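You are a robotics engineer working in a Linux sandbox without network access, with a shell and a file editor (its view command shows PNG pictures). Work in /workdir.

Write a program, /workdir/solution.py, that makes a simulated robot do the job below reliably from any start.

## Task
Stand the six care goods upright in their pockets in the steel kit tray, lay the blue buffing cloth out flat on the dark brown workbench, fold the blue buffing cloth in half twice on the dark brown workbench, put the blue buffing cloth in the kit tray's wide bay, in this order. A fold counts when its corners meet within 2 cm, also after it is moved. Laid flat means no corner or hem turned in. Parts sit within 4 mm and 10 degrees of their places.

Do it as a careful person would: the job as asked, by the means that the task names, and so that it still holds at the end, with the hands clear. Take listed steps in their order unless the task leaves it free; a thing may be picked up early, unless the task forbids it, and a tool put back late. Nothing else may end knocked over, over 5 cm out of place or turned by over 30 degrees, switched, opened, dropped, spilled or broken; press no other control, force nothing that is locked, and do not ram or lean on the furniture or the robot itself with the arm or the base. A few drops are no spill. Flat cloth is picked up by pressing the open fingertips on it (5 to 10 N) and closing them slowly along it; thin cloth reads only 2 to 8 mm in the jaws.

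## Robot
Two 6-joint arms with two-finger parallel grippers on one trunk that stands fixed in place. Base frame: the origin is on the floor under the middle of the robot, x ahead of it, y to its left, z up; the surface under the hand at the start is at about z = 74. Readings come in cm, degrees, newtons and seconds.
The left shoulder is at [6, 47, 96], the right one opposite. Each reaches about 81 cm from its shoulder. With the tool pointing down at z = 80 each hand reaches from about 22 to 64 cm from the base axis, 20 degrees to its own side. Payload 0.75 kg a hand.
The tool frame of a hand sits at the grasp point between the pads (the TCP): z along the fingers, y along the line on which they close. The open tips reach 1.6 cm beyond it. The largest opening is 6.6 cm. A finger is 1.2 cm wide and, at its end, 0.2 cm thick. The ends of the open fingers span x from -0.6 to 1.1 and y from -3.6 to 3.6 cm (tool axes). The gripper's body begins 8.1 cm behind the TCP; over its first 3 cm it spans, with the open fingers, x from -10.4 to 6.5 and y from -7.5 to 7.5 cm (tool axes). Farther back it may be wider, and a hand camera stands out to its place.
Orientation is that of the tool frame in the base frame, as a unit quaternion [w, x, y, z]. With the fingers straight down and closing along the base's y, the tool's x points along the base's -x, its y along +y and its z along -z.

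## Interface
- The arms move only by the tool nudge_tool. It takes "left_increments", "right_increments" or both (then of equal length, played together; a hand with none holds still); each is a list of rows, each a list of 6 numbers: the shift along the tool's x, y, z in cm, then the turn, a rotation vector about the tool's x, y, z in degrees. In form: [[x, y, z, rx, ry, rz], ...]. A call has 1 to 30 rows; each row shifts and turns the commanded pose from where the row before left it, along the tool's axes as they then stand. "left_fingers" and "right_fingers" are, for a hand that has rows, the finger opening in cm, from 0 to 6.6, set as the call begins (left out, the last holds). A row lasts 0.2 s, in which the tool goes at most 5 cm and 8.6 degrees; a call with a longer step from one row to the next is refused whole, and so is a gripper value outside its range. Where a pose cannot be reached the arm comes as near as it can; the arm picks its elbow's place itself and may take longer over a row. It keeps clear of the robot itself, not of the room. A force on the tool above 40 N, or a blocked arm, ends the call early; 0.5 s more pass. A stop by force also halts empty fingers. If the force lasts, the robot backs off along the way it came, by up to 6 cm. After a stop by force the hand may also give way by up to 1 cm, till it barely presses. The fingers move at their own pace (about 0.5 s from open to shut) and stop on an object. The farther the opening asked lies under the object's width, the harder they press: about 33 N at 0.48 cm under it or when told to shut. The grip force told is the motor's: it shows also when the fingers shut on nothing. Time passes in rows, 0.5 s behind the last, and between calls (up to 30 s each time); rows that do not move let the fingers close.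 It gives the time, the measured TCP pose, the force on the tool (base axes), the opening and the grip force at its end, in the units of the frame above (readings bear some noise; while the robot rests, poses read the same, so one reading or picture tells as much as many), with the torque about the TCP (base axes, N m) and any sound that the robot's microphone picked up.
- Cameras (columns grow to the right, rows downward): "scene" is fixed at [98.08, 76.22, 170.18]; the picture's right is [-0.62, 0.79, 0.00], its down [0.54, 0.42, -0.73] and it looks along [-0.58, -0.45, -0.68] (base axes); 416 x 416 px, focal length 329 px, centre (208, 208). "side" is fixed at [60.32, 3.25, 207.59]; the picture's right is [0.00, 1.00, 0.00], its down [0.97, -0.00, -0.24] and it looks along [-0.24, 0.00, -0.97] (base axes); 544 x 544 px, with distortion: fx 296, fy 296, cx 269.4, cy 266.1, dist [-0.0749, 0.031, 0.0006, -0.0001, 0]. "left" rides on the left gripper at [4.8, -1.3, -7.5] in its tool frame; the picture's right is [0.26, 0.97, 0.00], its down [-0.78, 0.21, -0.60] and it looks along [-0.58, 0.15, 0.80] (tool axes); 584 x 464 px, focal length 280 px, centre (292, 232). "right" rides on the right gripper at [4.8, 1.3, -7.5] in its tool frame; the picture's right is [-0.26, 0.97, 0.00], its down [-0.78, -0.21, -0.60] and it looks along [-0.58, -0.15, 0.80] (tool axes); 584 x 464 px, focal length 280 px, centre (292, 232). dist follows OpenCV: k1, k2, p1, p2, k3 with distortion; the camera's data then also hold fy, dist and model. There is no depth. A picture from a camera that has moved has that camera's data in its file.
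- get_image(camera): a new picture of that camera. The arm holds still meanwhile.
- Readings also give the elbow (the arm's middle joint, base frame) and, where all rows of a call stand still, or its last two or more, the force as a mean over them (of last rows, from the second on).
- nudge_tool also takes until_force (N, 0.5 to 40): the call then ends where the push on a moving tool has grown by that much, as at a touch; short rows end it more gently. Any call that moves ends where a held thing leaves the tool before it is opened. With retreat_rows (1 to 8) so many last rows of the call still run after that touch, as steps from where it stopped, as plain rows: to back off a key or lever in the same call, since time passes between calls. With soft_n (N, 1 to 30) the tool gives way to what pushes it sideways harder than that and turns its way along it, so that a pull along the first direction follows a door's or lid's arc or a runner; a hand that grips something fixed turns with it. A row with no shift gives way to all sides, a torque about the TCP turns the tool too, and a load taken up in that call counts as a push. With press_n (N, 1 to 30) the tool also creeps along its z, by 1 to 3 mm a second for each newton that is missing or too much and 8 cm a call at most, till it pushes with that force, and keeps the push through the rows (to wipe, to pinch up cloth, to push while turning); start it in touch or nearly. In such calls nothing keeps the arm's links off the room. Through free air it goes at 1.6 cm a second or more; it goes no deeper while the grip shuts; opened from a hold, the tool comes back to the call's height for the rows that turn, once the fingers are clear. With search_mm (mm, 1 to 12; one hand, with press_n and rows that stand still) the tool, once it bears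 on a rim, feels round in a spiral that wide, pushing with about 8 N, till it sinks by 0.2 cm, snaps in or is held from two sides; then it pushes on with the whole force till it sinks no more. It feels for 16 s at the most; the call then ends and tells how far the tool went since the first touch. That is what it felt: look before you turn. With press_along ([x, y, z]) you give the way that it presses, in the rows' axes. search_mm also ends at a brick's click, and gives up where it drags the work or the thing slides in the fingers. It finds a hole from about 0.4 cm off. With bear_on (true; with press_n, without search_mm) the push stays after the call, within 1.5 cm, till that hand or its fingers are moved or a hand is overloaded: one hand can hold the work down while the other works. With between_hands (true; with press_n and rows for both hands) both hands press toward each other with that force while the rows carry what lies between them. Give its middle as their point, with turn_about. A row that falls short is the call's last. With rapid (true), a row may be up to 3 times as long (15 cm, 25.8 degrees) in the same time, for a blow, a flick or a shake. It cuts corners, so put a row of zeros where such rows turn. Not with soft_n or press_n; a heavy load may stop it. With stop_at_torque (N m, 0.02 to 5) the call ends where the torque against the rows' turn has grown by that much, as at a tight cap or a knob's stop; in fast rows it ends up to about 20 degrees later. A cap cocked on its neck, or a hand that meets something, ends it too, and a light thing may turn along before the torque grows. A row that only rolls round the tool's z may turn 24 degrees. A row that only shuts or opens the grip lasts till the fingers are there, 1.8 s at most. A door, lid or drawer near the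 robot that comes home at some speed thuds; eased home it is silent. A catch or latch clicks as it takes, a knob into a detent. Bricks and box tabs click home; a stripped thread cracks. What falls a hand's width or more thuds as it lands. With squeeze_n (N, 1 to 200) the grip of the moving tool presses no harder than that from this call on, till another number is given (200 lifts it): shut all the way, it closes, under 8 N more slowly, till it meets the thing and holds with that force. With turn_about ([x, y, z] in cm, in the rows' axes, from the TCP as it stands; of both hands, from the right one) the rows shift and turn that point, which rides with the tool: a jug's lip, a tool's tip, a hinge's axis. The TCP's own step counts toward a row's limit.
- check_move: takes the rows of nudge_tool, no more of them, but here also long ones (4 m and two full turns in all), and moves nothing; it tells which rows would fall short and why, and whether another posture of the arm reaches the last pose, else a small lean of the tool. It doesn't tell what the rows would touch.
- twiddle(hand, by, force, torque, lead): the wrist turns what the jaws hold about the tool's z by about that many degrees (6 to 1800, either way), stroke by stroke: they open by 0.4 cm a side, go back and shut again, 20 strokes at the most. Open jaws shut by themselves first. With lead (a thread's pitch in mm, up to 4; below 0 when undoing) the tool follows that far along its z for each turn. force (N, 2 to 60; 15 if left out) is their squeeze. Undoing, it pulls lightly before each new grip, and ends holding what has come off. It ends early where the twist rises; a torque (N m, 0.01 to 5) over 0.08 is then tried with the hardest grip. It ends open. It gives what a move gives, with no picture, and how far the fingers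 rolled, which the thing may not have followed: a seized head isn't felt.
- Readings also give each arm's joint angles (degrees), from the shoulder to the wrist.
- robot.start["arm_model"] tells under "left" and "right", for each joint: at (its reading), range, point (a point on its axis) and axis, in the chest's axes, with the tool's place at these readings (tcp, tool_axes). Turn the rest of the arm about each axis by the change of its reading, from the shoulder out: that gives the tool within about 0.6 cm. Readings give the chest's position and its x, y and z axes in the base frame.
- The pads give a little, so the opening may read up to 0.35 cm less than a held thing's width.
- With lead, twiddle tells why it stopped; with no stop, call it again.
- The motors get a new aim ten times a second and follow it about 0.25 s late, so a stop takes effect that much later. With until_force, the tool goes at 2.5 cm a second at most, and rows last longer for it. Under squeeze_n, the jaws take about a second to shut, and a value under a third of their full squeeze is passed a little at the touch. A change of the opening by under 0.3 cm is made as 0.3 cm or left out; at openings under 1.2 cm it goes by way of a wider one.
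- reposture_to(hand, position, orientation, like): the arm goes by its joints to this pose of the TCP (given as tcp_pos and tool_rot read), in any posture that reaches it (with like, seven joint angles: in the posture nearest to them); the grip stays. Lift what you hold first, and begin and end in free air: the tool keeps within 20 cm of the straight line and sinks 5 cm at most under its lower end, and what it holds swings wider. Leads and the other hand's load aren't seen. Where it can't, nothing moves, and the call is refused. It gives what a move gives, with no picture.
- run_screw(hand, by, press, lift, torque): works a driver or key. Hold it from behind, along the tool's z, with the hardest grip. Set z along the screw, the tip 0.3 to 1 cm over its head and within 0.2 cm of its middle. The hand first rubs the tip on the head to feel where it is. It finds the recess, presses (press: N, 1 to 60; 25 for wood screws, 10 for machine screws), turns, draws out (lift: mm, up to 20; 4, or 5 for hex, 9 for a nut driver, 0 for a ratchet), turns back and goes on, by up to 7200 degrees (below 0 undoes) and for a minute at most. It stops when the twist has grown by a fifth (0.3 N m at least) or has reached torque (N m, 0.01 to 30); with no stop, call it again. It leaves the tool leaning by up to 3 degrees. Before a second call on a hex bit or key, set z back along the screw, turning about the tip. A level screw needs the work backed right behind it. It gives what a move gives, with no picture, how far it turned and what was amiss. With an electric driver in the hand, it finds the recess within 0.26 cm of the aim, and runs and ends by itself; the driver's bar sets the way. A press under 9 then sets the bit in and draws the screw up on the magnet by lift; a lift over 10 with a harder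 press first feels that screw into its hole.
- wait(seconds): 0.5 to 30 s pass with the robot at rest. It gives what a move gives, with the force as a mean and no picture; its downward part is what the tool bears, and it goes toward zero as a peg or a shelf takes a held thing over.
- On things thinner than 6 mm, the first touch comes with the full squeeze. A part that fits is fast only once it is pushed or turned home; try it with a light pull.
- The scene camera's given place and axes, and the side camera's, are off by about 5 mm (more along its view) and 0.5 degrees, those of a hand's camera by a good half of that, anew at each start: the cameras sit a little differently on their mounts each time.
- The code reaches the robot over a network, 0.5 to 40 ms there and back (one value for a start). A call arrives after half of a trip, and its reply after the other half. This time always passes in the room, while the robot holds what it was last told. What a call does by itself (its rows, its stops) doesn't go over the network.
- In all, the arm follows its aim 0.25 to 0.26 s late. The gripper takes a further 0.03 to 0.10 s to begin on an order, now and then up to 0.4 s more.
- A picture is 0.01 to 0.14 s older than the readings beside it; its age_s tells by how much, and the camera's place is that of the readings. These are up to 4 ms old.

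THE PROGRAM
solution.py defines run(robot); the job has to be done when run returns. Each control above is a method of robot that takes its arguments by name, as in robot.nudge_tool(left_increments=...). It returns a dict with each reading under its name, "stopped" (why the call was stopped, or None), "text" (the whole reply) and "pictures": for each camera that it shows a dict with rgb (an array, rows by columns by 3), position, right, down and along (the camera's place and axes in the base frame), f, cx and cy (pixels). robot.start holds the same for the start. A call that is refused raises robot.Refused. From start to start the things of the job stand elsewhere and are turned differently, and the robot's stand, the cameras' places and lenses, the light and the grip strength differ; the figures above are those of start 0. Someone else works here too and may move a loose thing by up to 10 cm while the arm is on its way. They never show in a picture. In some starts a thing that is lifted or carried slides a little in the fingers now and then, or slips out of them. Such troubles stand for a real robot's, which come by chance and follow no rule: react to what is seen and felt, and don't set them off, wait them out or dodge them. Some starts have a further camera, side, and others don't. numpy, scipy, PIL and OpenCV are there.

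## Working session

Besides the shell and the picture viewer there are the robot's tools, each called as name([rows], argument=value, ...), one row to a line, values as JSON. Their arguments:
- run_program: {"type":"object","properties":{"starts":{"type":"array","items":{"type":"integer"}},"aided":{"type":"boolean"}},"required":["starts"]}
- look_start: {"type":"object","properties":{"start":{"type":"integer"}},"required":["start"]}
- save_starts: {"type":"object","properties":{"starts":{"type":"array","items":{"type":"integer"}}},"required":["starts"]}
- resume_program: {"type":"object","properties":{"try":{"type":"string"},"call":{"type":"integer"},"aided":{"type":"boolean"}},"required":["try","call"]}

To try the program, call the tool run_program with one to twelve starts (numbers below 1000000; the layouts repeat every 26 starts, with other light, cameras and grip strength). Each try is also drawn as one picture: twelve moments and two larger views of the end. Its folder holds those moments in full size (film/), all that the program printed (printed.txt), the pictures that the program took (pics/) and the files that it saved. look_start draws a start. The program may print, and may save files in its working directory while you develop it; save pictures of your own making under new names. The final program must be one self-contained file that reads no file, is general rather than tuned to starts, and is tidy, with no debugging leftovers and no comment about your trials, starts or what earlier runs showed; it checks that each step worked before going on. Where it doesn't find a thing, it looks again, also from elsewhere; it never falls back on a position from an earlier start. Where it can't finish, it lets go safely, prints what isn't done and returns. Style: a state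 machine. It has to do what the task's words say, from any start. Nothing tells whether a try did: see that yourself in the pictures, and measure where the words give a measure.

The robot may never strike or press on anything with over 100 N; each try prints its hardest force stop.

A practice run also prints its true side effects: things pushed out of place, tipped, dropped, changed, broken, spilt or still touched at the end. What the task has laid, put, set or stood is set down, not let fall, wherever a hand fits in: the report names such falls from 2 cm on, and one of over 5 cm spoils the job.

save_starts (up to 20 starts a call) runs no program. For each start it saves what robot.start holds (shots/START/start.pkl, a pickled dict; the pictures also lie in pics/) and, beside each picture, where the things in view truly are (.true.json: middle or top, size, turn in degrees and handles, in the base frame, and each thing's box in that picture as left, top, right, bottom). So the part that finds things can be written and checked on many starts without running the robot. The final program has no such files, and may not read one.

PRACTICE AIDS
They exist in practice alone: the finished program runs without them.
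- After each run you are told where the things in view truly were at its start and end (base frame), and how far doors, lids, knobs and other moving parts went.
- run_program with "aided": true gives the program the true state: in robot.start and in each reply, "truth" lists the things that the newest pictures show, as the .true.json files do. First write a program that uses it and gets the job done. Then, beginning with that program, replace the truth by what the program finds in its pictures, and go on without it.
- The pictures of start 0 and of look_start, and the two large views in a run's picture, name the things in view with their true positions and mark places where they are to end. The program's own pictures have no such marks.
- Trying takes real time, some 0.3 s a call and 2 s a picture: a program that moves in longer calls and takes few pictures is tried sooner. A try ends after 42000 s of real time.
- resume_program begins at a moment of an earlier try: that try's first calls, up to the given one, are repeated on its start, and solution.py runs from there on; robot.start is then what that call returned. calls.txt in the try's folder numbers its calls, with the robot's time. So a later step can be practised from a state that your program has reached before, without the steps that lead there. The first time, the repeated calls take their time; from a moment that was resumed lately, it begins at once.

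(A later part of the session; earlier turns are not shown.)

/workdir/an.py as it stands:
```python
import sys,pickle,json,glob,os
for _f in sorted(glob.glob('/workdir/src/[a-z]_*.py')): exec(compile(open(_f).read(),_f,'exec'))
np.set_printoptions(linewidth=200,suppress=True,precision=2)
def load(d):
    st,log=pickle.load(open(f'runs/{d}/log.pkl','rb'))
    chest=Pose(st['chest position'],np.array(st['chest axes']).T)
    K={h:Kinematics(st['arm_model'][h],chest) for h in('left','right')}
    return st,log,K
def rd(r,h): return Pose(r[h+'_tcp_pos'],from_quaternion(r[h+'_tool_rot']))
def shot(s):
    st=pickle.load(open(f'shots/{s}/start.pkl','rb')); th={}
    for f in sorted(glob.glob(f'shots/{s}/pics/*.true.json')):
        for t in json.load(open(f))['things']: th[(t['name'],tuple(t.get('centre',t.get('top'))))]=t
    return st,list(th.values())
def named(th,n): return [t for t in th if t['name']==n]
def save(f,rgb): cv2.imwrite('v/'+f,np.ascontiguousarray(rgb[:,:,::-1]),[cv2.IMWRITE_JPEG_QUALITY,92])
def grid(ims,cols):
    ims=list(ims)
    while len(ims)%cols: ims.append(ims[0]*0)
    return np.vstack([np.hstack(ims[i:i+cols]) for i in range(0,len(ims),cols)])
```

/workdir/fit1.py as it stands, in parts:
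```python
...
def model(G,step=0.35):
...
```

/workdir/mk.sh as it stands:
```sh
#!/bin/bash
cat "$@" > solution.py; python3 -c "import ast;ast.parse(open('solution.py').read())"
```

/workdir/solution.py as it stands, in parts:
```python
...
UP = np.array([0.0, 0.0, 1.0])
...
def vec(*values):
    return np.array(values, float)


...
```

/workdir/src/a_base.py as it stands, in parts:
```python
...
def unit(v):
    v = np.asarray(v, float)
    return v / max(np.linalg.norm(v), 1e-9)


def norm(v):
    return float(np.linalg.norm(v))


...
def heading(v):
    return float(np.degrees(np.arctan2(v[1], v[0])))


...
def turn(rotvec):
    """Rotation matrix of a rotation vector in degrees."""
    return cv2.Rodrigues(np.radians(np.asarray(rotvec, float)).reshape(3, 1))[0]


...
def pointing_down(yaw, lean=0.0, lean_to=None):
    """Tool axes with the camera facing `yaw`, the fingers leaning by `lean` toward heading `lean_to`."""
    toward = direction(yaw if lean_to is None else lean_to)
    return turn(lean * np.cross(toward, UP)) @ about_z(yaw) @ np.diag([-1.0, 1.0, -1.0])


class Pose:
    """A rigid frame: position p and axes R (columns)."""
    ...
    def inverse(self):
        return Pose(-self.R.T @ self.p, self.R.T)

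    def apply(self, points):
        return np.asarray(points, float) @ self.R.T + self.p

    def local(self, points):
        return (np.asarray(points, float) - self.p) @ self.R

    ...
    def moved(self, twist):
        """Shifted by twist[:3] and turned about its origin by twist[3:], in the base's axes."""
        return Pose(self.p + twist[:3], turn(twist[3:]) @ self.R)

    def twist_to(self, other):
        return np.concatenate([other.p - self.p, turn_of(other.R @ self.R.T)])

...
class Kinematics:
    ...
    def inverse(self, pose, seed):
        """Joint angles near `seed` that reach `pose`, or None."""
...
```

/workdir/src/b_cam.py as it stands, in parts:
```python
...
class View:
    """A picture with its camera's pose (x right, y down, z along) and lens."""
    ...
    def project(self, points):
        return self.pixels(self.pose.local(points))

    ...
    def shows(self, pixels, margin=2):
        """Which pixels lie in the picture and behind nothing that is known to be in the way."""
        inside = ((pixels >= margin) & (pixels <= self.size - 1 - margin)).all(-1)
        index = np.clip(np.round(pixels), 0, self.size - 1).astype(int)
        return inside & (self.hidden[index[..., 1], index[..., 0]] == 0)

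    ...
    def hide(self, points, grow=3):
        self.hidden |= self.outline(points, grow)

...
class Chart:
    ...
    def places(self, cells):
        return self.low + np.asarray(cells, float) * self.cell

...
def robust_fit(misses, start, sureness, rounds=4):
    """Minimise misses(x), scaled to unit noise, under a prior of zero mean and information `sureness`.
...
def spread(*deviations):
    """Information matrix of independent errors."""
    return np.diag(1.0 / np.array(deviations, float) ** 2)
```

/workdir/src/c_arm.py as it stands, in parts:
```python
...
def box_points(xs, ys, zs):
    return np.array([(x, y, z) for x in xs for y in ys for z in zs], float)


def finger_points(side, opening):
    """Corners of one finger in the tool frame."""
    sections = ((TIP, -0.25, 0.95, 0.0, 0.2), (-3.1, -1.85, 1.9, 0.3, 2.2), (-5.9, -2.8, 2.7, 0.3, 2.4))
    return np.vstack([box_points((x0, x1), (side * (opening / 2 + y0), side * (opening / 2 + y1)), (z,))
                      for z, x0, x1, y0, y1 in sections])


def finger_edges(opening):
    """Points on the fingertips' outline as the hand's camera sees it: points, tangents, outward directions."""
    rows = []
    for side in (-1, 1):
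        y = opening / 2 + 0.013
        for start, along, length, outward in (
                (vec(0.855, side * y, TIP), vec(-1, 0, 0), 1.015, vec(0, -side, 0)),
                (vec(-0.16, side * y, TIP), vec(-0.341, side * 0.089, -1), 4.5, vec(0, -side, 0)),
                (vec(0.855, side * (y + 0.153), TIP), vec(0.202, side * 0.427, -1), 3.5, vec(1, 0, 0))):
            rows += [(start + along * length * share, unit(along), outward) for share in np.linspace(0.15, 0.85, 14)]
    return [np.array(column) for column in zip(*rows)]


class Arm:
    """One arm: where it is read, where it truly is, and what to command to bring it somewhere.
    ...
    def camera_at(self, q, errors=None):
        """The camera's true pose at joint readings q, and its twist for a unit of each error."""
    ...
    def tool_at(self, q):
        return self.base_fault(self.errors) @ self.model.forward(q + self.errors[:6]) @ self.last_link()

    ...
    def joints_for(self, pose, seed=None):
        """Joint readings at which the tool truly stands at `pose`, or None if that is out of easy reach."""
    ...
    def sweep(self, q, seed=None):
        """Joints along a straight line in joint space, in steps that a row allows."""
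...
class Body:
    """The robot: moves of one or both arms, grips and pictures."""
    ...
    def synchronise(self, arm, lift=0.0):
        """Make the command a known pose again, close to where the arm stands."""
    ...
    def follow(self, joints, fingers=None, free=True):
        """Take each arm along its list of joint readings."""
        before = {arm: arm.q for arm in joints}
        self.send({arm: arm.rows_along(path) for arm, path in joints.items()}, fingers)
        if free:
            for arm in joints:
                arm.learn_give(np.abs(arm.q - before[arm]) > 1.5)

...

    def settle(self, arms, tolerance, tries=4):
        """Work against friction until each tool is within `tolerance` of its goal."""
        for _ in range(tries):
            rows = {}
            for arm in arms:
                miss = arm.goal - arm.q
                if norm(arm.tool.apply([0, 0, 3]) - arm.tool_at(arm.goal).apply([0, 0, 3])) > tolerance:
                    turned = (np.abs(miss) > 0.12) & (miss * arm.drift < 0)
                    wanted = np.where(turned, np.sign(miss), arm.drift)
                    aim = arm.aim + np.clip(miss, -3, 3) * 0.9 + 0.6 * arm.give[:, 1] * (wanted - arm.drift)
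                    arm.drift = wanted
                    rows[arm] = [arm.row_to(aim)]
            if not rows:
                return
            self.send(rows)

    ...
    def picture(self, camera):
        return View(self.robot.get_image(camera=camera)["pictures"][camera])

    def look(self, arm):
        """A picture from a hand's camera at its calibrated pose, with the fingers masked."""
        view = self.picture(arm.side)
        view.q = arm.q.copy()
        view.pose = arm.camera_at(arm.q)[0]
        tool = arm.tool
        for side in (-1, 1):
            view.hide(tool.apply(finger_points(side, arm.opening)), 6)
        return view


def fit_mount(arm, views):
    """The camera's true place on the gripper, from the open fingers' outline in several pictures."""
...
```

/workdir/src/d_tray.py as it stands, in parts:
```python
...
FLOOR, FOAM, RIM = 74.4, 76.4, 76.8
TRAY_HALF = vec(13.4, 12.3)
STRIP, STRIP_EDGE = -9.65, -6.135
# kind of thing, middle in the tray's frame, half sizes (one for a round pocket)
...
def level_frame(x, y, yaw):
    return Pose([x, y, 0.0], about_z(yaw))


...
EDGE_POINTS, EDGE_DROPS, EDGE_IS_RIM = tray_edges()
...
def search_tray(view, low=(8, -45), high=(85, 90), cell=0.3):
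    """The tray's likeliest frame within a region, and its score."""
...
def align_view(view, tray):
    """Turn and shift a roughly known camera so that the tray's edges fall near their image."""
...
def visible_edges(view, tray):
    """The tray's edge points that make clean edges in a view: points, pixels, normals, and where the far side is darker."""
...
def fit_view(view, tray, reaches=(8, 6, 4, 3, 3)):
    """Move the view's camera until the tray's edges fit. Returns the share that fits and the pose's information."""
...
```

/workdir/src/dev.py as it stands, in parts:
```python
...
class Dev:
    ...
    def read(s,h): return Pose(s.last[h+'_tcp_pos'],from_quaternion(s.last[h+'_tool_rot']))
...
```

```bash
cd /workdir && sed -i 's/STRIP, STRIP_EDGE = -9.65, -6.135/STRIP, STRIP_EDGE = -9.637, -6.126/' src/d_tray.py && cat >> src/d_tray.py <<'E'


def edge_information(view, tray):
    """The information that the tray's edges would give about the camera's pose in this view."""
    points, pixels, normals, _ = visible_edges(view, tray)
    if len(points) < 0.6 * len(EDGE_POINTS):
        return None
    misses = lambda x: ((view.pixels(view.pose.moved(x).local(points)) - pixels) * normals).sum(1) / 0.6
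    return robust_fit(misses, np.zeros(6), np.eye(6), 1)[2]


class Calibration:
    """Both arms' errors and the tray's place, fitted to all sightings of the tray."""

    def __init__(self, arms, tray):
        self.arms = arms
        self.sightings = []
        self.places = []
        self.doubt = None
        self.relocate(tray)

    @property
    def tray(self):
        return level_frame(*self.places[-1])

    def relocate(self, tray):
        """The tray stands somewhere new; earlier sightings keep their own place."""
        self.places.append(vec(*tray.p[:2], heading(tray.R[:, 0])))
        self.solve()

    def equation(self, arm, q, place):
        """Predicted camera pose, slope of a sighting's miss in all unknowns, and the scatter from joint play."""
        camera, own = arm.camera_at(q)
        size = len(arm.errors)
        slope = np.zeros((6, 2 * size + 3 * len(self.places)))
        first = size * self.arms.index(arm)
        slope[:, first:first + size] = -own
        first = 2 * size + 3 * place
        slope[:2, first:first + 2] = np.eye(2)
        slope[:, first + 2] = np.append(np.radians(np.cross(UP, camera.p - np.append(self.places[place][:2], 0))), UP)
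        play = own[:, :6] * Arm.JOINT_PLAY
        return camera, slope, play @ play.T + 0.03 ** 2 * np.eye(6)

    def solve(self):
        """Refit everything; returns the worst sighting's squared miss."""
        sureness = spread(*Arm.ERROR_SPREAD, *Arm.ERROR_SPREAD, *[5.0] * (3 * len(self.places)))
        worst = 0.0
        for _ in range(4):
            information, worst = sureness.copy(), 0.0
            pull = sureness @ np.concatenate([arm.errors for arm in self.arms] + [np.zeros(3 * len(self.places))])
            for arm, q, place, seen, scatter in self.sightings:
                camera, slope, play = self.equation(arm, q, place)
                miss = camera.twist_to(level_frame(*self.places[place]) @ seen)
                weight = np.linalg.inv(scatter + play)
                information += slope.T @ weight @ slope
                pull += slope.T @ weight @ miss
                worst = max(worst, miss @ weight @ miss)
            self.doubt = np.linalg.inv(information)
            step = -self.doubt @ pull
            for unknown in [arm.errors for arm in self.arms] + self.places:
                unknown += step[:len(unknown)]
                step = step[len(unknown):]
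        return worst

    def add(self, arm, view, information):
        """Take in a view that was fitted to the tray; returns False, and drops it, if it contradicts the rest."""
        self.sightings.append((arm, view.q, len(self.places) - 1, self.tray.inverse() @ view.pose,
                               np.linalg.inv(information + 1e-3 * np.eye(6))))
        if self.solve() < 40:
            return True
        self.sightings.pop()
        self.solve()
        return False

    def gain(self, arm, q, information):
        """How much a sighting from joint readings q would tell."""
        _, slope, play = self.equation(arm, q, len(self.places) - 1)
        scatter = play + np.linalg.inv(information + 1e-3 * np.eye(6))
        return np.linalg.slogdet(scatter + slope @ self.doubt @ slope.T)[1] - np.linalg.slogdet(scatter)[1]

    def viewpoints(self, arm, blank, count=90):
        """Safe joint readings from which the hand's camera sees the tray, each with what it would tell."""
        random = np.random.default_rng(len(self.sightings))
        tray, view, found = self.tray, copy.copy(blank), []
        middle = tray.apply([STRIP / 2, 0, FOAM])
        for _ in range(4000):
            place = vec(random.uniform(25, 60), random.uniform(-25, 75), random.uniform(95, 114))
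            along = unit(middle - place)
            right = unit(np.cross(random.normal(size=3), along))
            R = np.column_stack([right, np.cross(along, right), along]) @ turn(random.uniform((-20, 0, 0), (20, 25, 0)))
            tool = Pose(place - R @ arm.mount.p, R)
            if not 22 < norm(middle - place) < 80 or R[2, 2] > -0.25 or tool.apply(GRIPPER)[:, 2].min() < 90:
                continue
            q = arm.joints_for(tool, arm.model.at * vec(1, 1, 1, 0, 1, 0))
            if q is None or abs(q[3]) > 70 or abs(q[5]) > 130 or q[4] < 20 or tool.p[0] < 24:
                continue
            view.pose = arm.camera_at(q)[0]
            information = edge_information(view, tray)
            if information is not None:
                found.append((q, information))
                if len(found) == count:
                    break
        return found
E
python3 - <<'E'
s=open('/workdir/src/c_arm.py').read()
s=s.replace('''def finger_edges(opening):''','''GRIPPER = np.vstack([finger_points(-1, OPEN), finger_points(1, OPEN),
                     box_points((-10.4, 6.5), (-7.5, 7.5), (-8.1, -11.1))])


def finger_edges(opening):''')
s=s.replace('''    def settle(self''','''    def travel(self, arm, q, clear=87.0, fingers=None):
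        """Swing the arm by its joints to q, raising it on the way so that the gripper stays above `clear`."""
        lowest = lambda joints: arm.tool_at(joints).apply(GRIPPER)[:, 2].min()
        clear = min(clear, lowest(arm.goal) - 0.3, lowest(q) - 0.3)
        for raised in (0, 6, 12, 18, 26, 36):
            middle = (arm.goal + q) / 2 - vec(0, raised, 0, 0, 0, 0)
            path = arm.sweep(middle) + arm.sweep(q, middle) if raised else arm.sweep(q)
            if min(lowest(joints) for joints in path) >= clear:
                break
        self.follow({arm: path}, fingers)

    def park(self, arm):
        """Take the hand up and out to its own side."""
        pose = Pose(vec(24, 66 * arm.sign, 106), pointing_down(45 * arm.sign))
        self.travel(arm, arm.joints_for(pose, np.zeros(6)))

    def settle(self''')
s=s.replace("view.hide(tool.apply(finger_points(side, arm.opening)), 6)","view.hide(tool.apply(finger_points(side, arm.opening)), 18 if arm.mount is arm.given_mount else 6)")
open('/workdir/src/c_arm.py','w').write(s)
E
cat > src/dev2.py <<'E'


import pickle, time
LOG=[]; OUT=open('out.txt','w'); T0=time.time()
np.set_printoptions(linewidth=200,suppress=True,precision=2)
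class Spy:
    def __init__(s,r): s.r=r; s.start=r.start; s.Refused=r.Refused; s.clock=r.start.get('clock',0); s.truth=r.start.get('truth'); s.n=0; s.last=r.start; SPY.append(s)
    def __getattr__(s,name):
        def call(**k):
            try: r=getattr(s.r,name)(**k)
            except s.Refused as e: P('REFUSED',name,str(e)[:200]); s.n+=1; raise
            s.n+=1; s.clock=r.get('clock',s.clock); s.truth=r.get('truth',s.truth)
            if 'clock' in r: s.last=r
            if r.get('stopped'): P('STOPPED',name,r['stopped'])
            return r
        return call
SPY=[]
def P(*a): print('[%d %.0fs]'%(SPY[0].n,SPY[0].clock),*a,file=OUT,flush=True)
def true(name): return [t for t in (SPY[0].truth or []) if name in t['name']]
_look=Body.look
def look(self,arm):
    v=_look(self,arm); v.n=SPY[0].n
    LOG.append(dict(n=SPY[0].n,side=arm.side,q=arm.q.copy(),pose=(v.pose.p,v.pose.R),mount=(arm.mount.p,arm.mount.R),opening=arm.opening,truth=SPY[0].truth,errors=arm.errors.copy()))
    return v
Body.look=look
def dump(**k): pickle.dump(dict(log=LOG,start={a:b for a,b in SPY[0].start.items() if a!='pictures'},**k),open('log.pkl','wb'))
E
cat > exp/e5.py <<'E'
def calibrate(body):
    for arm in body.arms:
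        body.synchronise(arm); 
    for arm in body.arms: body.park(arm)
    sc,T=max((search_tray(body.picture(c)) for c in body.fixed_cameras),key=lambda f:f[0])
    cal=Calibration(body.arms,T); P('tray',sc,cal.places[-1],true('steel')[0]['centre'],true('steel')[0]['yaw'])
    for arm in body.arms:
        views=[body.look(arm)]
        options=cal.viewpoints(arm,views[0]); P(arm.side,len(options))
        for k in range(NV):
            gains=[cal.gain(arm,*o) for o in options]; q,_=options.pop(int(np.argmax(gains)))
            body.travel(arm,q); v=body.look(arm); views.append(v); pred=v.pose
            align_view(v,cal.tray); sh,info=fit_view(v,cal.tray); d=pred.twist_to(v.pose)
            ok=sh>0.6 and cal.add(arm,v,info)
            P(k,'gain %.1f'%max(gains),'share %.2f'%sh,ok,'chi %.1f'%cal.solve(),'q',q.round(),'dq',arm.q-q,'miss',d)
        arm.mount=fit_mount(arm,views); P('mount',arm.given_mount.twist_to(arm.mount),'errors',arm.errors)
        body.park(arm)
    P('tray',cal.places[-1])
    return cal
NV=8
def run(robot):
    robot=Spy(robot); body=Body(robot); cal=calibrate(body); dump()
E
./mk.sh src/[a-d]_*.py src/dev2.py exp/e5.py
```

```text
(no output)
```

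run_program(starts=[0,3,5,9], aided=true)

```text
start 0: the program ran to its end; ended at 113 s after 48 calls; force stops 0; side effects: none; picture: runs/008_start0/film.png
truly, at the start (base frame, cm): steel kit tray middle [37.7, 28.3, 75.4], turned -89.0 degrees; polish bottle middle [71.0, 24.2, 78.4], turned 74.0 degrees; wax jar middle [64.0, 8.4, 76.0], turned -42.0 degrees; buffing bar middle [55.3, 13.3, 77.1], turned 36.0 degrees; buffing bar middle [54.8, 23.4, 77.1], turned -102.0 degrees; scouring block middle [55.6, 37.2, 76.3], turned 131.0 degrees; hand brush middle [70.7, 30.9, 76.5], turned 80.0 degrees; blue buffing cloth middle [49.4, -6.0, 76.5], its own corners [[50.0, -12.0, 74.1], [58.5, -14.7, 74.1], [51.9, -13.3, 77.6], [42.6, 1.6, 74.1]], 17% lying open; dark brown workbench top [60.0, -30.5, 74.0], turned -90.0 degrees; kit tray's wide bay top [37.8, 24.8, 74.4], turned -89.0 degrees
truly, at the end (base frame, cm): steel kit tray middle [37.7, 28.3, 75.4], turned -89.0 degrees; polish bottle middle [71.0, 24.2, 78.4], turned 74.0 degrees; wax jar middle [64.0, 8.4, 76.0], turned -42.0 degrees; buffing bar middle [55.3, 13.3, 77.1], turned 36.0 degrees; buffing bar middle [54.8, 23.4, 77.1], turned -102.0 degrees; scouring block middle [55.6, 37.2, 76.3], turned 131.0 degrees; hand brush middle [70.7, 30.9, 76.5], turned 80.0 degrees; blue buffing cloth middle [49.4, -6.0, 76.5], its own corners [[50.0, -12.0, 74.1], [58.5, -14.7, 74.1], [51.9, -13.3, 77.6], [42.6, 1.6, 74.1]], 17% lying open; dark brown workbench top [60.0, -30.5, 74.0], turned -90.0 degrees; kit tray's wide bay top [37.8, 24.8, 74.4], turned -89.0 degrees

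start 3: the program ran to its end; ended at 123 s after 48 calls; force stops 0; side effects: none; picture: runs/008_start3/film.png
truly, at the start (base frame, cm): steel kit tray middle [41.6, 50.3, 75.4], turned 177.0 degrees; polish bottle middle [72.2, 30.2, 78.4], turned -132.0 degrees; wax jar middle [66.9, 23.3, 76.0], turned -173.0 degrees; buffing bar middle [62.7, 61.3, 77.1], turned 64.0 degrees; buffing bar middle [54.7, 25.8, 77.1], turned 13.0 degrees; scouring block middle [67.2, 43.8, 76.3], turned -131.0 degrees; hand brush middle [61.5, 32.6, 76.5], turned -6.0 degrees; blue buffing cloth middle [41.3, 8.2, 76.2], its own corners [[43.1, 2.5, 74.2], [51.8, 2.3, 74.1], [44.2, 1.3, 76.5], [34.8, 19.5, 75.3]], 21% lying open; dark brown workbench top [60.0, -10.5, 74.0], turned -90.0 degrees; kit tray's wide bay top [38.1, 50.5, 74.4], turned 177.0 degrees; washer middle [70.8, -14.7, 76.0], turned -90.0 degrees; sleeve nut middle [72.8, -12.5, 76.3], turned 36.0 degrees
truly, at the end (base frame, cm): steel kit tray middle [41.6, 50.3, 75.4], turned 177.0 degrees; polish bottle middle [72.2, 30.2, 78.4], turned -132.0 degrees; wax jar middle [66.9, 23.3, 76.0], turned -173.0 degrees; buffing bar middle [62.7, 61.3, 77.1], turned 64.0 degrees; buffing bar middle [54.7, 25.8, 77.1], turned 13.0 degrees; scouring block middle [67.2, 43.8, 76.3], turned -131.0 degrees; hand brush middle [61.5, 32.6, 76.5], turned -6.0 degrees; blue buffing cloth middle [41.3, 8.2, 76.2], its own corners [[43.1, 2.5, 74.2], [51.8, 2.3, 74.1], [44.2, 1.3, 76.5], [34.8, 19.5, 75.3]], 21% lying open; dark brown workbench top [60.0, -10.5, 74.0], turned -90.0 degrees; kit tray's wide bay top [38.1, 50.5, 74.4], turned 177.0 degrees

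start 5: the program ran to its end; ended at 113 s after 49 calls; force stops 0; side effects: none; picture: runs/008_start5/film.png
truly, at the start (base frame, cm): steel kit tray middle [43.8, 53.0, 75.4], turned -93.0 degrees; polish bottle middle [76.5, 36.4, 78.4], turned -153.0 degrees; wax jar middle [58.7, 26.1, 76.0], turned -94.0 degrees; buffing bar middle [69.9, 54.2, 77.1], turned -132.0 degrees; buffing bar middle [62.5, 51.3, 77.1], turned -34.0 degrees; scouring block middle [77.9, 61.0, 76.3], turned 30.0 degrees; hand brush middle [67.5, 22.7, 76.5], turned 42.0 degrees; blue buffing cloth middle [46.8, 13.0, 76.6], its own corners [[50.1, 6.7, 74.2], [58.0, 8.9, 74.1], [51.5, 8.3, 76.3], [35.4, 19.1, 74.1]], 19% lying open; dark brown workbench top [65.0, -10.5, 74.0], turned -90.0 degrees; kit tray's wide bay top [43.6, 49.5, 74.4], turned -93.0 degrees
truly, at the end (base frame, cm): steel kit tray middle [43.8, 53.0, 75.4], turned -93.0 degrees; polish bottle middle [76.5, 36.4, 78.4], turned -153.0 degrees; wax jar middle [58.7, 26.1, 76.0], turned -94.0 degrees; buffing bar middle [69.9, 54.2, 77.1], turned -132.0 degrees; buffing bar middle [62.5, 51.3, 77.1], turned -34.0 degrees; scouring block middle [77.9, 61.0, 76.3], turned 30.0 degrees; hand brush middle [67.5, 22.7, 76.5], turned 42.0 degrees; blue buffing cloth middle [46.8, 13.0, 76.6], its own corners [[50.1, 6.7, 74.2], [58.0, 8.9, 74.1], [51.5, 8.3, 76.3], [35.4, 19.1, 74.1]], 19% lying open; dark brown workbench top [65.0, -10.5, 74.0], turned -90.0 degrees; kit tray's wide bay top [43.6, 49.5, 74.4], turned -93.0 degrees

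start 9: the program ran to its end; ended at 116 s after 46 calls; force stops 0; side effects: none; picture: runs/008_start9/film.png
truly, at the start (base frame, cm): steel kit tray middle [37.7, 30.6, 75.4], turned -90.0 degrees; polish bottle middle [58.1, 51.8, 78.4], turned -51.0 degrees; wax jar middle [66.2, 19.2, 76.0], turned 170.0 degrees; buffing bar middle [59.6, 37.8, 77.1], turned -96.0 degrees; buffing bar middle [75.8, 47.4, 77.1], turned 123.0 degrees; scouring block middle [58.9, 43.6, 76.3], turned 135.0 degrees; hand brush middle [54.4, 17.9, 76.5], turned -58.0 degrees; blue buffing cloth middle [44.3, -0.5, 76.3], its own corners [[46.8, -5.8, 74.1], [55.5, -4.8, 74.1], [48.4, -5.9, 78.7], [31.8, 4.2, 74.1]], 21% lying open; dark brown workbench top [60.0, -20.5, 74.0], turned -90.0 degrees; kit tray's wide bay top [37.7, 27.1, 74.4], turned -90.0 degrees; sleeve nut middle [88.9, 34.0, 93.5], turned -90.0 degrees; washer middle [89.9, 34.0, 93.0], turned -90.0 degrees
truly, at the end (base frame, cm): steel kit tray middle [37.7, 30.6, 75.4], turned -90.0 degrees; polish bottle middle [58.1, 51.8, 78.4], turned -51.0 degrees; wax jar middle [66.2, 19.2, 76.0], turned 170.0 degrees; buffing bar middle [59.6, 37.8, 77.1], turned -96.0 degrees; buffing bar middle [75.8, 47.4, 77.1], turned 123.0 degrees; scouring block middle [58.9, 43.6, 76.3], turned 135.0 degrees; hand brush middle [54.4, 17.9, 76.5], turned -58.0 degrees; blue buffing cloth middle [44.3, -0.5, 76.3], its own corners [[46.8, -5.8, 74.1], [55.5, -4.8, 74.1], [48.4, -5.9, 78.7], [31.8, 4.2, 74.1]], 21% lying open; dark brown workbench top [60.0, -20.5, 74.0], turned -90.0 degrees; kit tray's wide bay top [37.7, 27.1, 74.4], turned -90.0 degrees
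```

```bash
cd /workdir && cat runs/008_start0/out.txt runs/008_start5/out.txt | cut -c1-230; grep -h -E "mount|tray|False" runs/008_start{3,9}/out.txt | cut -c1-230
```

```text
[6 8s] tray 0.6823179809271852 [ 38.6  29.7 -90. ] [37.7, 28.3, 75.4] -89.0
[7 8s] left 90
[9 14s] 0 gain 39.2 share 0.93 True chi 0.0 q [-15. -26. 153.  61.  36.  89.] dq [-0.47 -0.19 -0.14 -0.66  0.42  0.03] miss [ 0.73  1.8  -0.16  3.7  -1.45 -0.76]
[12 23s] 1 gain 22.3 share 0.96 True chi 0.0 q [ 54.   3. 116. -33.  74. -25.] dq [ 0.18  0.13 -0.36 -0.02  0.21  0.21] miss [-0.79 -0.14 -0.41 -1.25  0.07 -1.5 ]
[14 28s] 2 gain 14.1 share 0.90 True chi 0.6 q [ -46.   19.  103.   30.  107. -129.] dq [-0.26 -0.23 -0.02 -0.03  0.03 -0.23] miss [-0.28 -0.3   0.2   0.46 -0.26  0.06]
[17 36s] 3 gain 5.9 share 0.95 True chi 1.8 q [ 58.  32.  62. -17. 104. 130.] dq [ 0.15 -0.52 -0.06  0.08 -0.18 -0.21] miss [-0.55  0.26 -0.14 -0.13 -0.64 -0.28]
[19 40s] 4 gain 3.7 share 0.96 True chi 5.1 q [-27.  31.  75.  34. 110. 122.] dq [-0.19  0.26  0.06 -0.02  0.24 -0.11] miss [ 0.14  0.16  0.11 -0.12 -0.18  0.16]
[22 48s] 5 gain 3.0 share 0.90 True chi 11.5 q [ -38.   29.   85.   36.   94. -115.] dq [0.1  0.34 0.06 0.25 0.1  0.35] miss [ 0.3   0.07 -0.05 -0.05  0.07 -0.39]
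[24 53s] 6 gain 2.5 share 0.99 True chi 11.3 q [ 62.   8. 112. -33.  77.  -4.] dq [-0.04  0.14 -0.18  0.16 -0.   -0.24] miss [-0.08 -0.05 -0.04 -0.01 -0.25  0.03]
[26 59s] 7 gain 2.1 share 0.95 True chi 12.0 q [-42.  -3. 122.  45.  92.  38.] dq [ 0.29 -0.38  0.24 -0.08  0.06  0.25] miss [ 0.06  0.   -0.06 -0.22  0.1  -0.16]
[26 59s] mount [-0.    0.05  0.41  0.02  0.22 -0.07] errors [ 0.    0.25 -0.09 -0.62 -3.58 -1.36 -0.06  0.08  0.56  0.06  0.13  0.01 -0.   -0.    0.35  0.26 -0.02]
[28 63s] right 90
[31 71s] 0 gain 31.1 share 0.97 True chi 11.9 q [51. 54. 36. 56. 50. 64.] dq [ 0.78 -0.1  -0.29 -0.33 -0.2   0.54] miss [ 1.37  0.42  0.1   2.07 -1.23 -2.13]
[34 80s] 1 gain 15.3 share 0.99 True chi 11.9 q [  69.   24.   83.  -23.   27. -104.] dq [ 0.01  0.53 -0.15 -0.65  0.01  1.04] miss [-0.07  0.08 -0.03  0.42 -0.22  0.19]
[36 84s] 2 gain 8.7 share 0.84 True chi 11.9 q [ 32.  43.  55.  57.  82. -84.] dq [-0.18 -0.08 -0.28 -0.18 -0.03  0.02] miss [-0.13  0.11 -0.28 -0.11 -0.1   0.32]
[38 88s] 3 gain 5.4 share 0.99 True chi 12.0 q [ 66.  33.  71. -12.  32.  -7.] dq [ 0.26  0.35 -0.14  0.23 -0.02 -0.19] miss [-0.   -0.02  0.13 -0.12  0.13  0.04]
[40 89s] 4 gain 3.8 share 0.98 True chi 11.9 q [ 50.  15. 103.  51.  24. -60.] dq [ 0.02 -0.06 -0.12 -0.89 -0.01  0.58] miss [ 0.42 -0.28 -0.22  0.37 -0.12  0.1 ]
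[42 95s] 5 gain 3.1 share 0.98 True chi 11.9 q [46. 38. 68. 60. 60. 83.] dq [ 0.11 -0.17  0.13  0.07 -0.12  0.06] miss [ 0.21 -0.03  0.17 -0.02  0.19  0.1 ]
[44 99s] 6 gain 2.5 share 0.93 True chi 17.8 q [ 18.  23.  96.  64.  69. -56.] dq [ 0.22  0.07 -0.18  0.18 -0.14  0.46] miss [-0.41  0.45  1.11 -1.01  0.04 -0.52]
[46 104s] 7 gain 2.3 share 0.99 True chi 18.5 q [  63.   57.   22.   11.   76. -112.] dq [ 0.05 -0.42  0.31  0.07 -0.09 -0.21] miss [ 0.29  0.01  0.42 -0.09  0.1   0.51]
[46 104s] mount [-0.15 -0.04  0.51  0.03  0.28 -0.07] errors [-0.21 -0.55  0.02  0.72 -3.17 -0.98 -0.1  -0.    0.23  0.1   0.11 -0.02  0.18  0.02 -0.11 -0.3   0.4 ]
[48 112s] tray [ 38.79  28.19 -88.4 ]
[6 10s] tray 0.6606029706362698 [ 45.5  51.6 -93. ] [43.8, 53.0, 75.4] -93.0
[7 10s] left 90
[9 15s] 0 gain 38.5 share 0.96 True chi 0.0 q [ -44.   17.  102.   31.   84. -120.] dq [-0.18 -0.04  0.04 -0.06 -0.01  0.18] miss [ 1.51 -1.29  0.61  0.59  0.07  0.96]
[12 23s] 1 gain 21.9 share 0.86 True chi 0.1 q [ 53.  24.  80. -40. 104. 113.] dq [ 0.05  0.22 -0.36  0.28  0.2  -0.47] miss [-0.73 -0.05 -0.32 -0.76  1.9  -0.53]
[14 29s] 2 gain 12.7 share 0.89 True chi 1.8 q [-59. -17. 135.  58.  69.  44.] dq [ 0.45 -0.05 -0.37 -0.18 -0.22  0.43] miss [ 0.25 -0.17 -0.1   0.19  0.71 -1.09]
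[17 39s] 3 gain 6.0 share 0.96 True chi 4.2 q [ 34. -37. 150. -51.  64. -83.] dq [-0.08 -0.2   0.06 -0.03 -0.17  0.27] miss [ 0.06 -0.11  0.09 -0.66  0.08  0.44]
[20 49s] 4 gain 4.4 share 0.96 True chi 4.9 q [-32.  41.  52.  16.  97. 112.] dq [-0.1  -0.01 -0.21  0.03  0.11  0.01] miss [-0.01 -0.1   0.15 -0.15 -0.59 -0.45]
[23 58s] 5 gain 3.1 share 0.98 True chi 4.9 q [ 59.  27.  90. -53.  93. -60.] dq [-0.06  0.65 -0.44  0.04  0.11  0.02] miss [ 0.11 -0.19 -0.14 -0.   -0.29  0.25]
[25 63s] 6 gain 2.6 share 0.99 True chi 4.6 q [ -46.    7.  115.   32.   75. -120.] dq [-0.07 -0.17  0.41 -0.09 -0.23 -0.1 ] miss [ 0.01 -0.05 -0.02  0.13  0.22 -0.39]
[27 69s] 7 gain 2.3 share 0.97 True chi 4.7 q [ 24. -23. 144. -48.  40. 112.] dq [-0.38 -0.06  0.14  0.07 -0.3  -0.53] miss [-0.09 -0.04  0.09 -0.11  0.11 -0.09]
[27 69s] mount [-0.03 -0.04 -0.24 -0.06  0.07 -0.16] errors [ 0.03 -0.86 -0.15  0.54  0.17  0.09 -0.05 -0.08 -0.16 -0.3   0.04  0.01 -0.    0.    0.16  0.23  1.09]
[29 72s] right 90
[32 80s] 0 gain 29.9 share 0.67 True chi 4.7 q [49. 54. 40. 58. 50. 31.] dq [ 0.58 -0.5   0.15 -0.18 -0.22  0.1 ] miss [ 1.44 -0.9   0.79  1.34  5.83 -2.07]
[35 89s] 1 gain 14.1 share 0.77 True chi 4.7 q [ 78.  46.  48. -51.  24. -98.] dq [ 0.17  0.51  0.28  0.1   0.14 -0.23] miss [-0.35  0.71  0.72 -0.39  0.4  -1.65]
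[37 92s] 2 gain 8.3 share 0.73 False chi 4.7 q [  50.   33.   78.   50.   34. -116.] dq [-0.03  0.01  0.23 -0.31  0.11  0.15] miss [-0.72  1.76  0.95 -1.48 -0.9  -0.17]
[39 94s] 3 gain 7.9 share 0.74 False chi 4.7 q [ 31.  37.  67.  66.  72. -96.] dq [-0.02 -0.01 -0.31  0.02 -0.06  0.07] miss [-0.94  2.37  1.77 -2.1  -1.01 -0.36]
[41 96s] 4 gain 7.7 share 0.72 False chi 4.7 q [ 46.  21.  93.  63.  28. -88.] dq [ 0.08  0.11 -0.17 -0.12  0.46  0.09] miss [-0.64  1.91  0.77 -1.12 -0.3   0.15]
[43 98s] 5 gain 7.6 share 0.67 False chi 4.7 q [  49.   17.   92.   52.   30. -122.] dq [-0.01 -0.1   0.09  0.52 -0.23 -0.47] miss [-0.65  2.57  1.47 -1.76 -0.35 -0.47]
[45 100s] 6 gain 7.5 share 0.68 True chi 32.7 q [  33.   45.   49.   66.   44. -119.] dq [-0.24 -0.47  0.5   0.09  0.16 -0.23] miss [ 2.82  1.13  3.35 -3.07  0.85  2.27]
[47 103s] 7 gain 5.0 share 0.77 False chi 32.7 q [ 73.  53.  36. -40.  32.   5.] dq [ 0.23 -0.14  0.04 -0.24 -0.88  0.1 ] miss [-1.61 -0.33 -1.45  0.   -0.35 -1.87]
[47 103s] mount [ 0.1  -0.18 -0.05 -0.09  0.28  0.27] errors [-0.67 -0.88  0.1   2.51  1.16  5.8  -0.34 -1.11  0.03 -1.34  0.29  0.2   0.43 -0.34  0.91 -1.42 -1.21]
[49 113s] tray [ 43.49  52.78 -93.93]
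[6 10s] tray 0.7110491241977384 [ 41.   49.2 177. ] [41.6, 50.3, 75.4] 177.0
[27 71s] mount [-0.1   0.03  0.19 -0.04 -0.1   0.09] errors [-0.05 -0.48 -0.03 -2.31  2.31 -0.45 -0.14 -0.06  0.24 -0.18 -0.21  0.02  0.   -0.    0.12  0.22  0.64]
[43 110s] 5 gain 2.9 share 0.75 False chi 8.6 q [ 57. -12. 111. -10.  20.  -8.] dq [ 0.14  0.08 -0.13 -0.68 -0.11  0.46] miss [ 1.52 -1.38  3.23 -0.47  3.99  0.1 ]
[47 118s] mount [ 0.03 -0.13  0.    0.16  0.11 -0.07] errors [ 0.67 -0.98  0.26 -0.82 -1.05 -0.35 -0.03 -0.12  0.32  0.17  0.09  0.01 -0.16  0.05  0.25 -0.98  0.15]
[48 123s] tray [ 41.03  50.99 177.47]
[6 10s] tray 0.7066710082709352 [ 37.7  30.6 -90. ] [37.7, 30.6, 75.4] -90.0
[25 63s] mount [-0.06 -0.01  0.4  -0.05  0.1   0.02] errors [-0.01 -0.11 -0.27  0.24 -0.27  0.42 -0.04 -0.04  0.28 -0.12  0.06  0.   -0.   -0.   -0.07  0.02  0.2 ]
[43 106s] 6 gain 2.7 share 0.80 False chi 12.0 q [ 18.  24.  96.  64.  70. -57.] dq [ 0.09  0.    0.13  0.29 -0.05  0.05] miss [-0.72  1.45  0.97 -0.98 -0.1  -0.5 ]
[45 111s] mount [ 0.03 -0.19  0.01 -0.08 -0.08  0.03] errors [ 0.55 -0.09  0.12 -0.56 -2.91  2.17  0.01 -0.14 -0.13  0.   -0.25  0.05 -0.18  0.03  0.02 -0.72 -0.72]
[46 116s] tray [ 38.    30.39 -90.18]
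```

```bash
cd /workdir && cat >> an.py <<'E'
def hand_views(d):
    L=pickle.load(open(f'runs/{d}/log.pkl','rb')); out=[]
    for e in L['log']:
        f=f"runs/{d}/pics/{e['n']:03d}_{e['side']}"
        if not os.path.exists(f+'.png'): print('missing',f); continue
        j=json.load(open(f+'.json')); j['rgb']=cv2.imread(f+'.png')[:,:,::-1]
        v=View(j); v.given=v.pose; v.pose=Pose(*e['pose']); v.q=e['q']; v.e=e; v.n=e['n']; v.side=e['side']
        v.tool=v.pose@Pose(*e['mount']).inverse()
        for side in(-1,1): v.hide(v.tool.apply(finger_points(side,e['opening'])),6)
        out.append(v)
    return L,out
E
ls runs/008_start5/pics | head -20; cat runs/008_start5/pics/009_left.json; cat > t.py <<'E'
from an import *
ims=[]
for d in ('008_start5','008_start3','008_start9'):
    L,V=hand_views(d)
    for v in (V[10],V[13],V[16]):
        s=v.shade; hp=cv2.GaussianBlur(s,(0,0),1.5)-cv2.GaussianBlur(s,(0,0),8)
        im=np.clip(128+hp*1500,0,255).astype(np.uint8)
        ims.append(np.dstack([im]*3) if len(ims)%3 else v.rgb)
save('a.jpg',grid(ims,3))
E
python3 t.py
```

```text
000_left.json
000_left.png
000_right.json
000_right.png
000_scene.json
000_scene.png
000_side.json
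000_side.png
006_side.json
006_side.png
007_scene.json
007_scene.png
008_left.json
008_left.png
010_left.json
010_left.png
014_left.json
014_left.png
017_left.json
017_left.png
missing runs/008_start5/pics/007_left
missing runs/008_start5/pics/009_left
missing runs/008_start5/pics/012_left
missing runs/008_start5/pics/020_left
missing runs/008_start5/pics/023_left
missing runs/008_start5/pics/027_left
missing runs/008_start5/pics/029_right
missing runs/008_start5/pics/032_right
missing runs/008_start5/pics/035_right
missing runs/008_start5/pics/039_right
missing runs/008_start5/pics/043_right
missing runs/008_start5/pics/047_rightcat: runs/008_start5/pics/009_left.json: No such file or directory
Traceback (most recent call last):
  File "/workdir/t.py", line 5, in <module>
    for v in (V[10],V[13],V[16]):
              ~^^^^
IndexError: list index out of range
```

View /workdir/v/a.jpg

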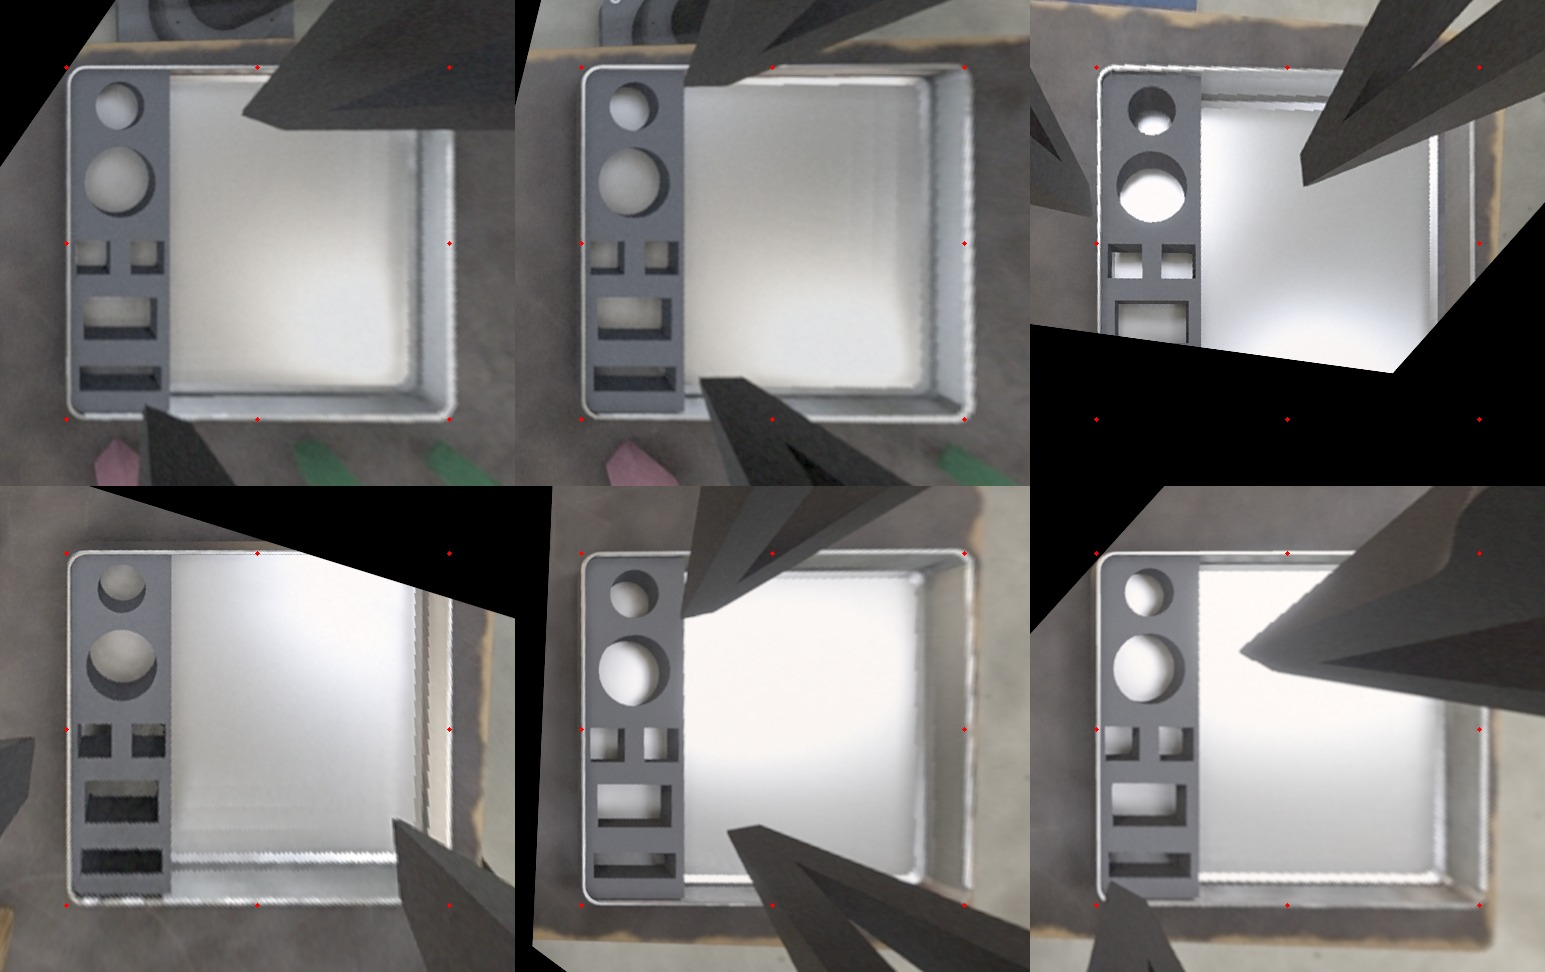

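```bash
cd /workdir && head -16 runs/008_start5/calls.txt | cut -c1-150; python3 - <<'E'
s=open('an.py').read()
s=s.replace('''    for e in L['log']:
        f=f"runs/{d}/pics/{e['n']:03d}_{e['side']}"
        if not os.path.exists(f+'.png'): print('missing',f); continue
''','''    fs=sorted([f[:-4] for f in glob.glob(f'runs/{d}/pics/*.png') if f.endswith(('_left.png','_right.png'))],key=lambda f:int(os.path.basename(f).split('_')[0]))
    fs=fs[-len(L['log']):]
    for e,f in zip(L['log'],fs):
        assert f.endswith(e['side'])
''').replace("v.e=e;","v.e=e; v.f=f;")
open('an.py','w').write(s)
E
python3 t.py
```

```text
1 0.8 s reposture_to
2 1.5 s reposture_to
3 3.8 s nudge_tool
4 9.9 s nudge_tool
5 9.9 s get_image
6 10.3 s get_image
7 10.7 s get_image
8 15.2 s nudge_tool
9 15.3 s get_image
10 22.3 s nudge_tool
11 23.2 s nudge_tool
12 23.3 s get_image
13 28.8 s nudge_tool
14 28.8 s get_image
15 35.8 s nudge_tool
16 38.6 s nudge_tool
```

View /workdir/v/a.jpg

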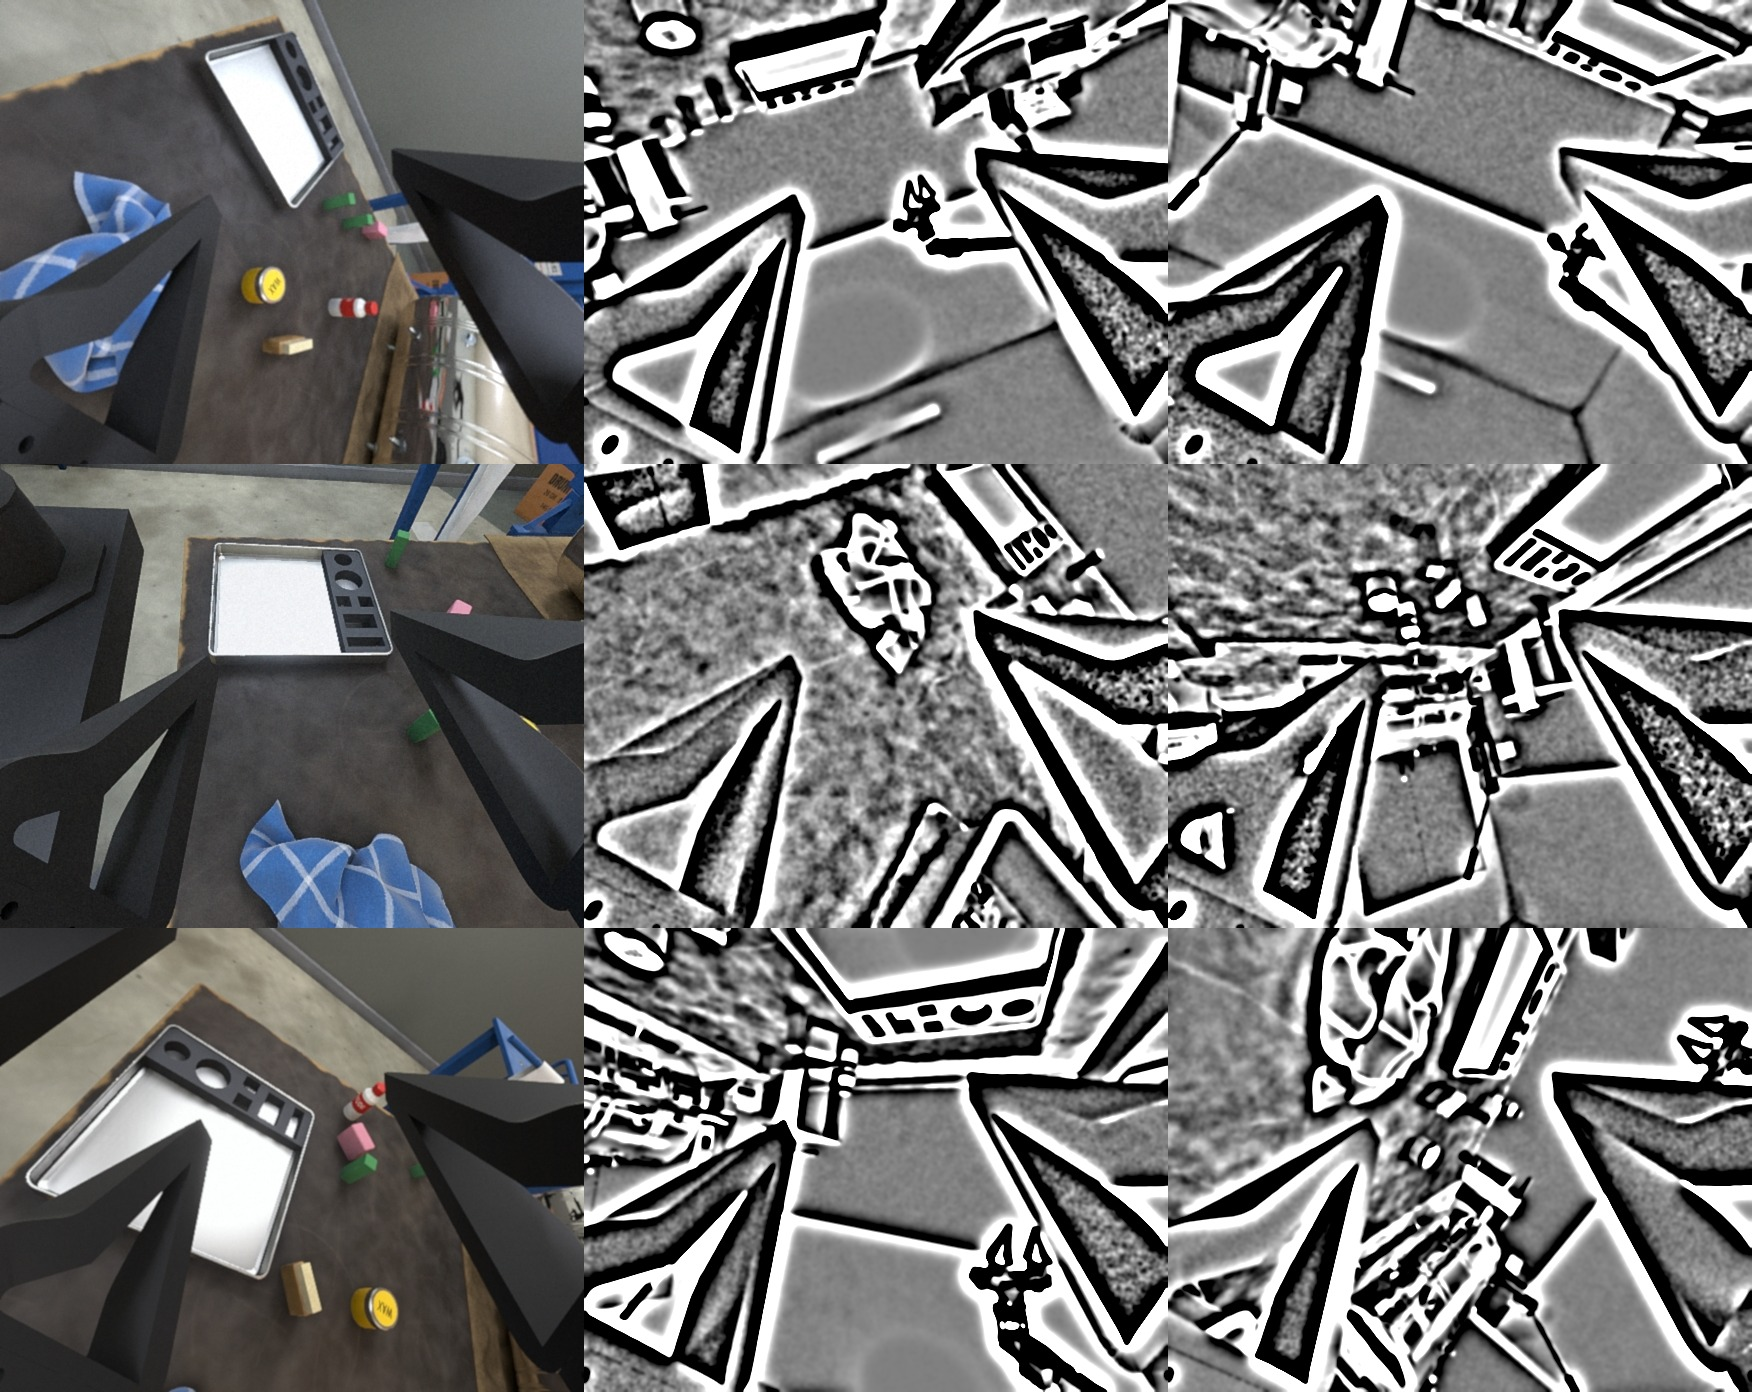

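```bash
cd /workdir && cat > t.py <<'E'
from an import *
out=pickle.load(open('fit1.pkl','rb'))
rows=[]
names=['polish bottle','wax jar','buffing bar','scouring block','hand brush']
for d in('004_start0','004_start3','004_start11'):
    st,log,K=load(d)
    for rank in (0,2):
      for nm in names:
        t=named(st['truth'],nm)[0]; c=np.array(t['centre']); best=[]
        for o in out:
            if o['d']!=d: continue
            v=View(o['pic']); v.pose=Pose(*o['pose']); tool=rd(o['r'],'left')
            for side in(-1,1): v.hide(tool.apply(finger_points(side,6.6)),10)
            px=v.project(c+box_points((-2.5,2.5),(-2.5,2.5),(-3,3)))
            if v.shows(px).all() and v.pose.local(c)[2]>0: best.append((v.pose.local(c)[2],v))
        best.sort(key=lambda b:b[0])
        if len(best)<=rank: rows.append(np.zeros((260,260,3),np.uint8)); continue
        z,v=best[rank]; p=v.project(c); r=280*6.0/z
        M=np.array([[130/r,0,130-130/r*p[0]],[0,130/r,130-130/r*p[1]]])
        rows.append(cv2.warpAffine(v.rgb,M,(260,260),flags=cv2.INTER_CUBIC))
save('a.jpg',grid(rows,5))
E
python3 t.py
```

```text
(no output)
```

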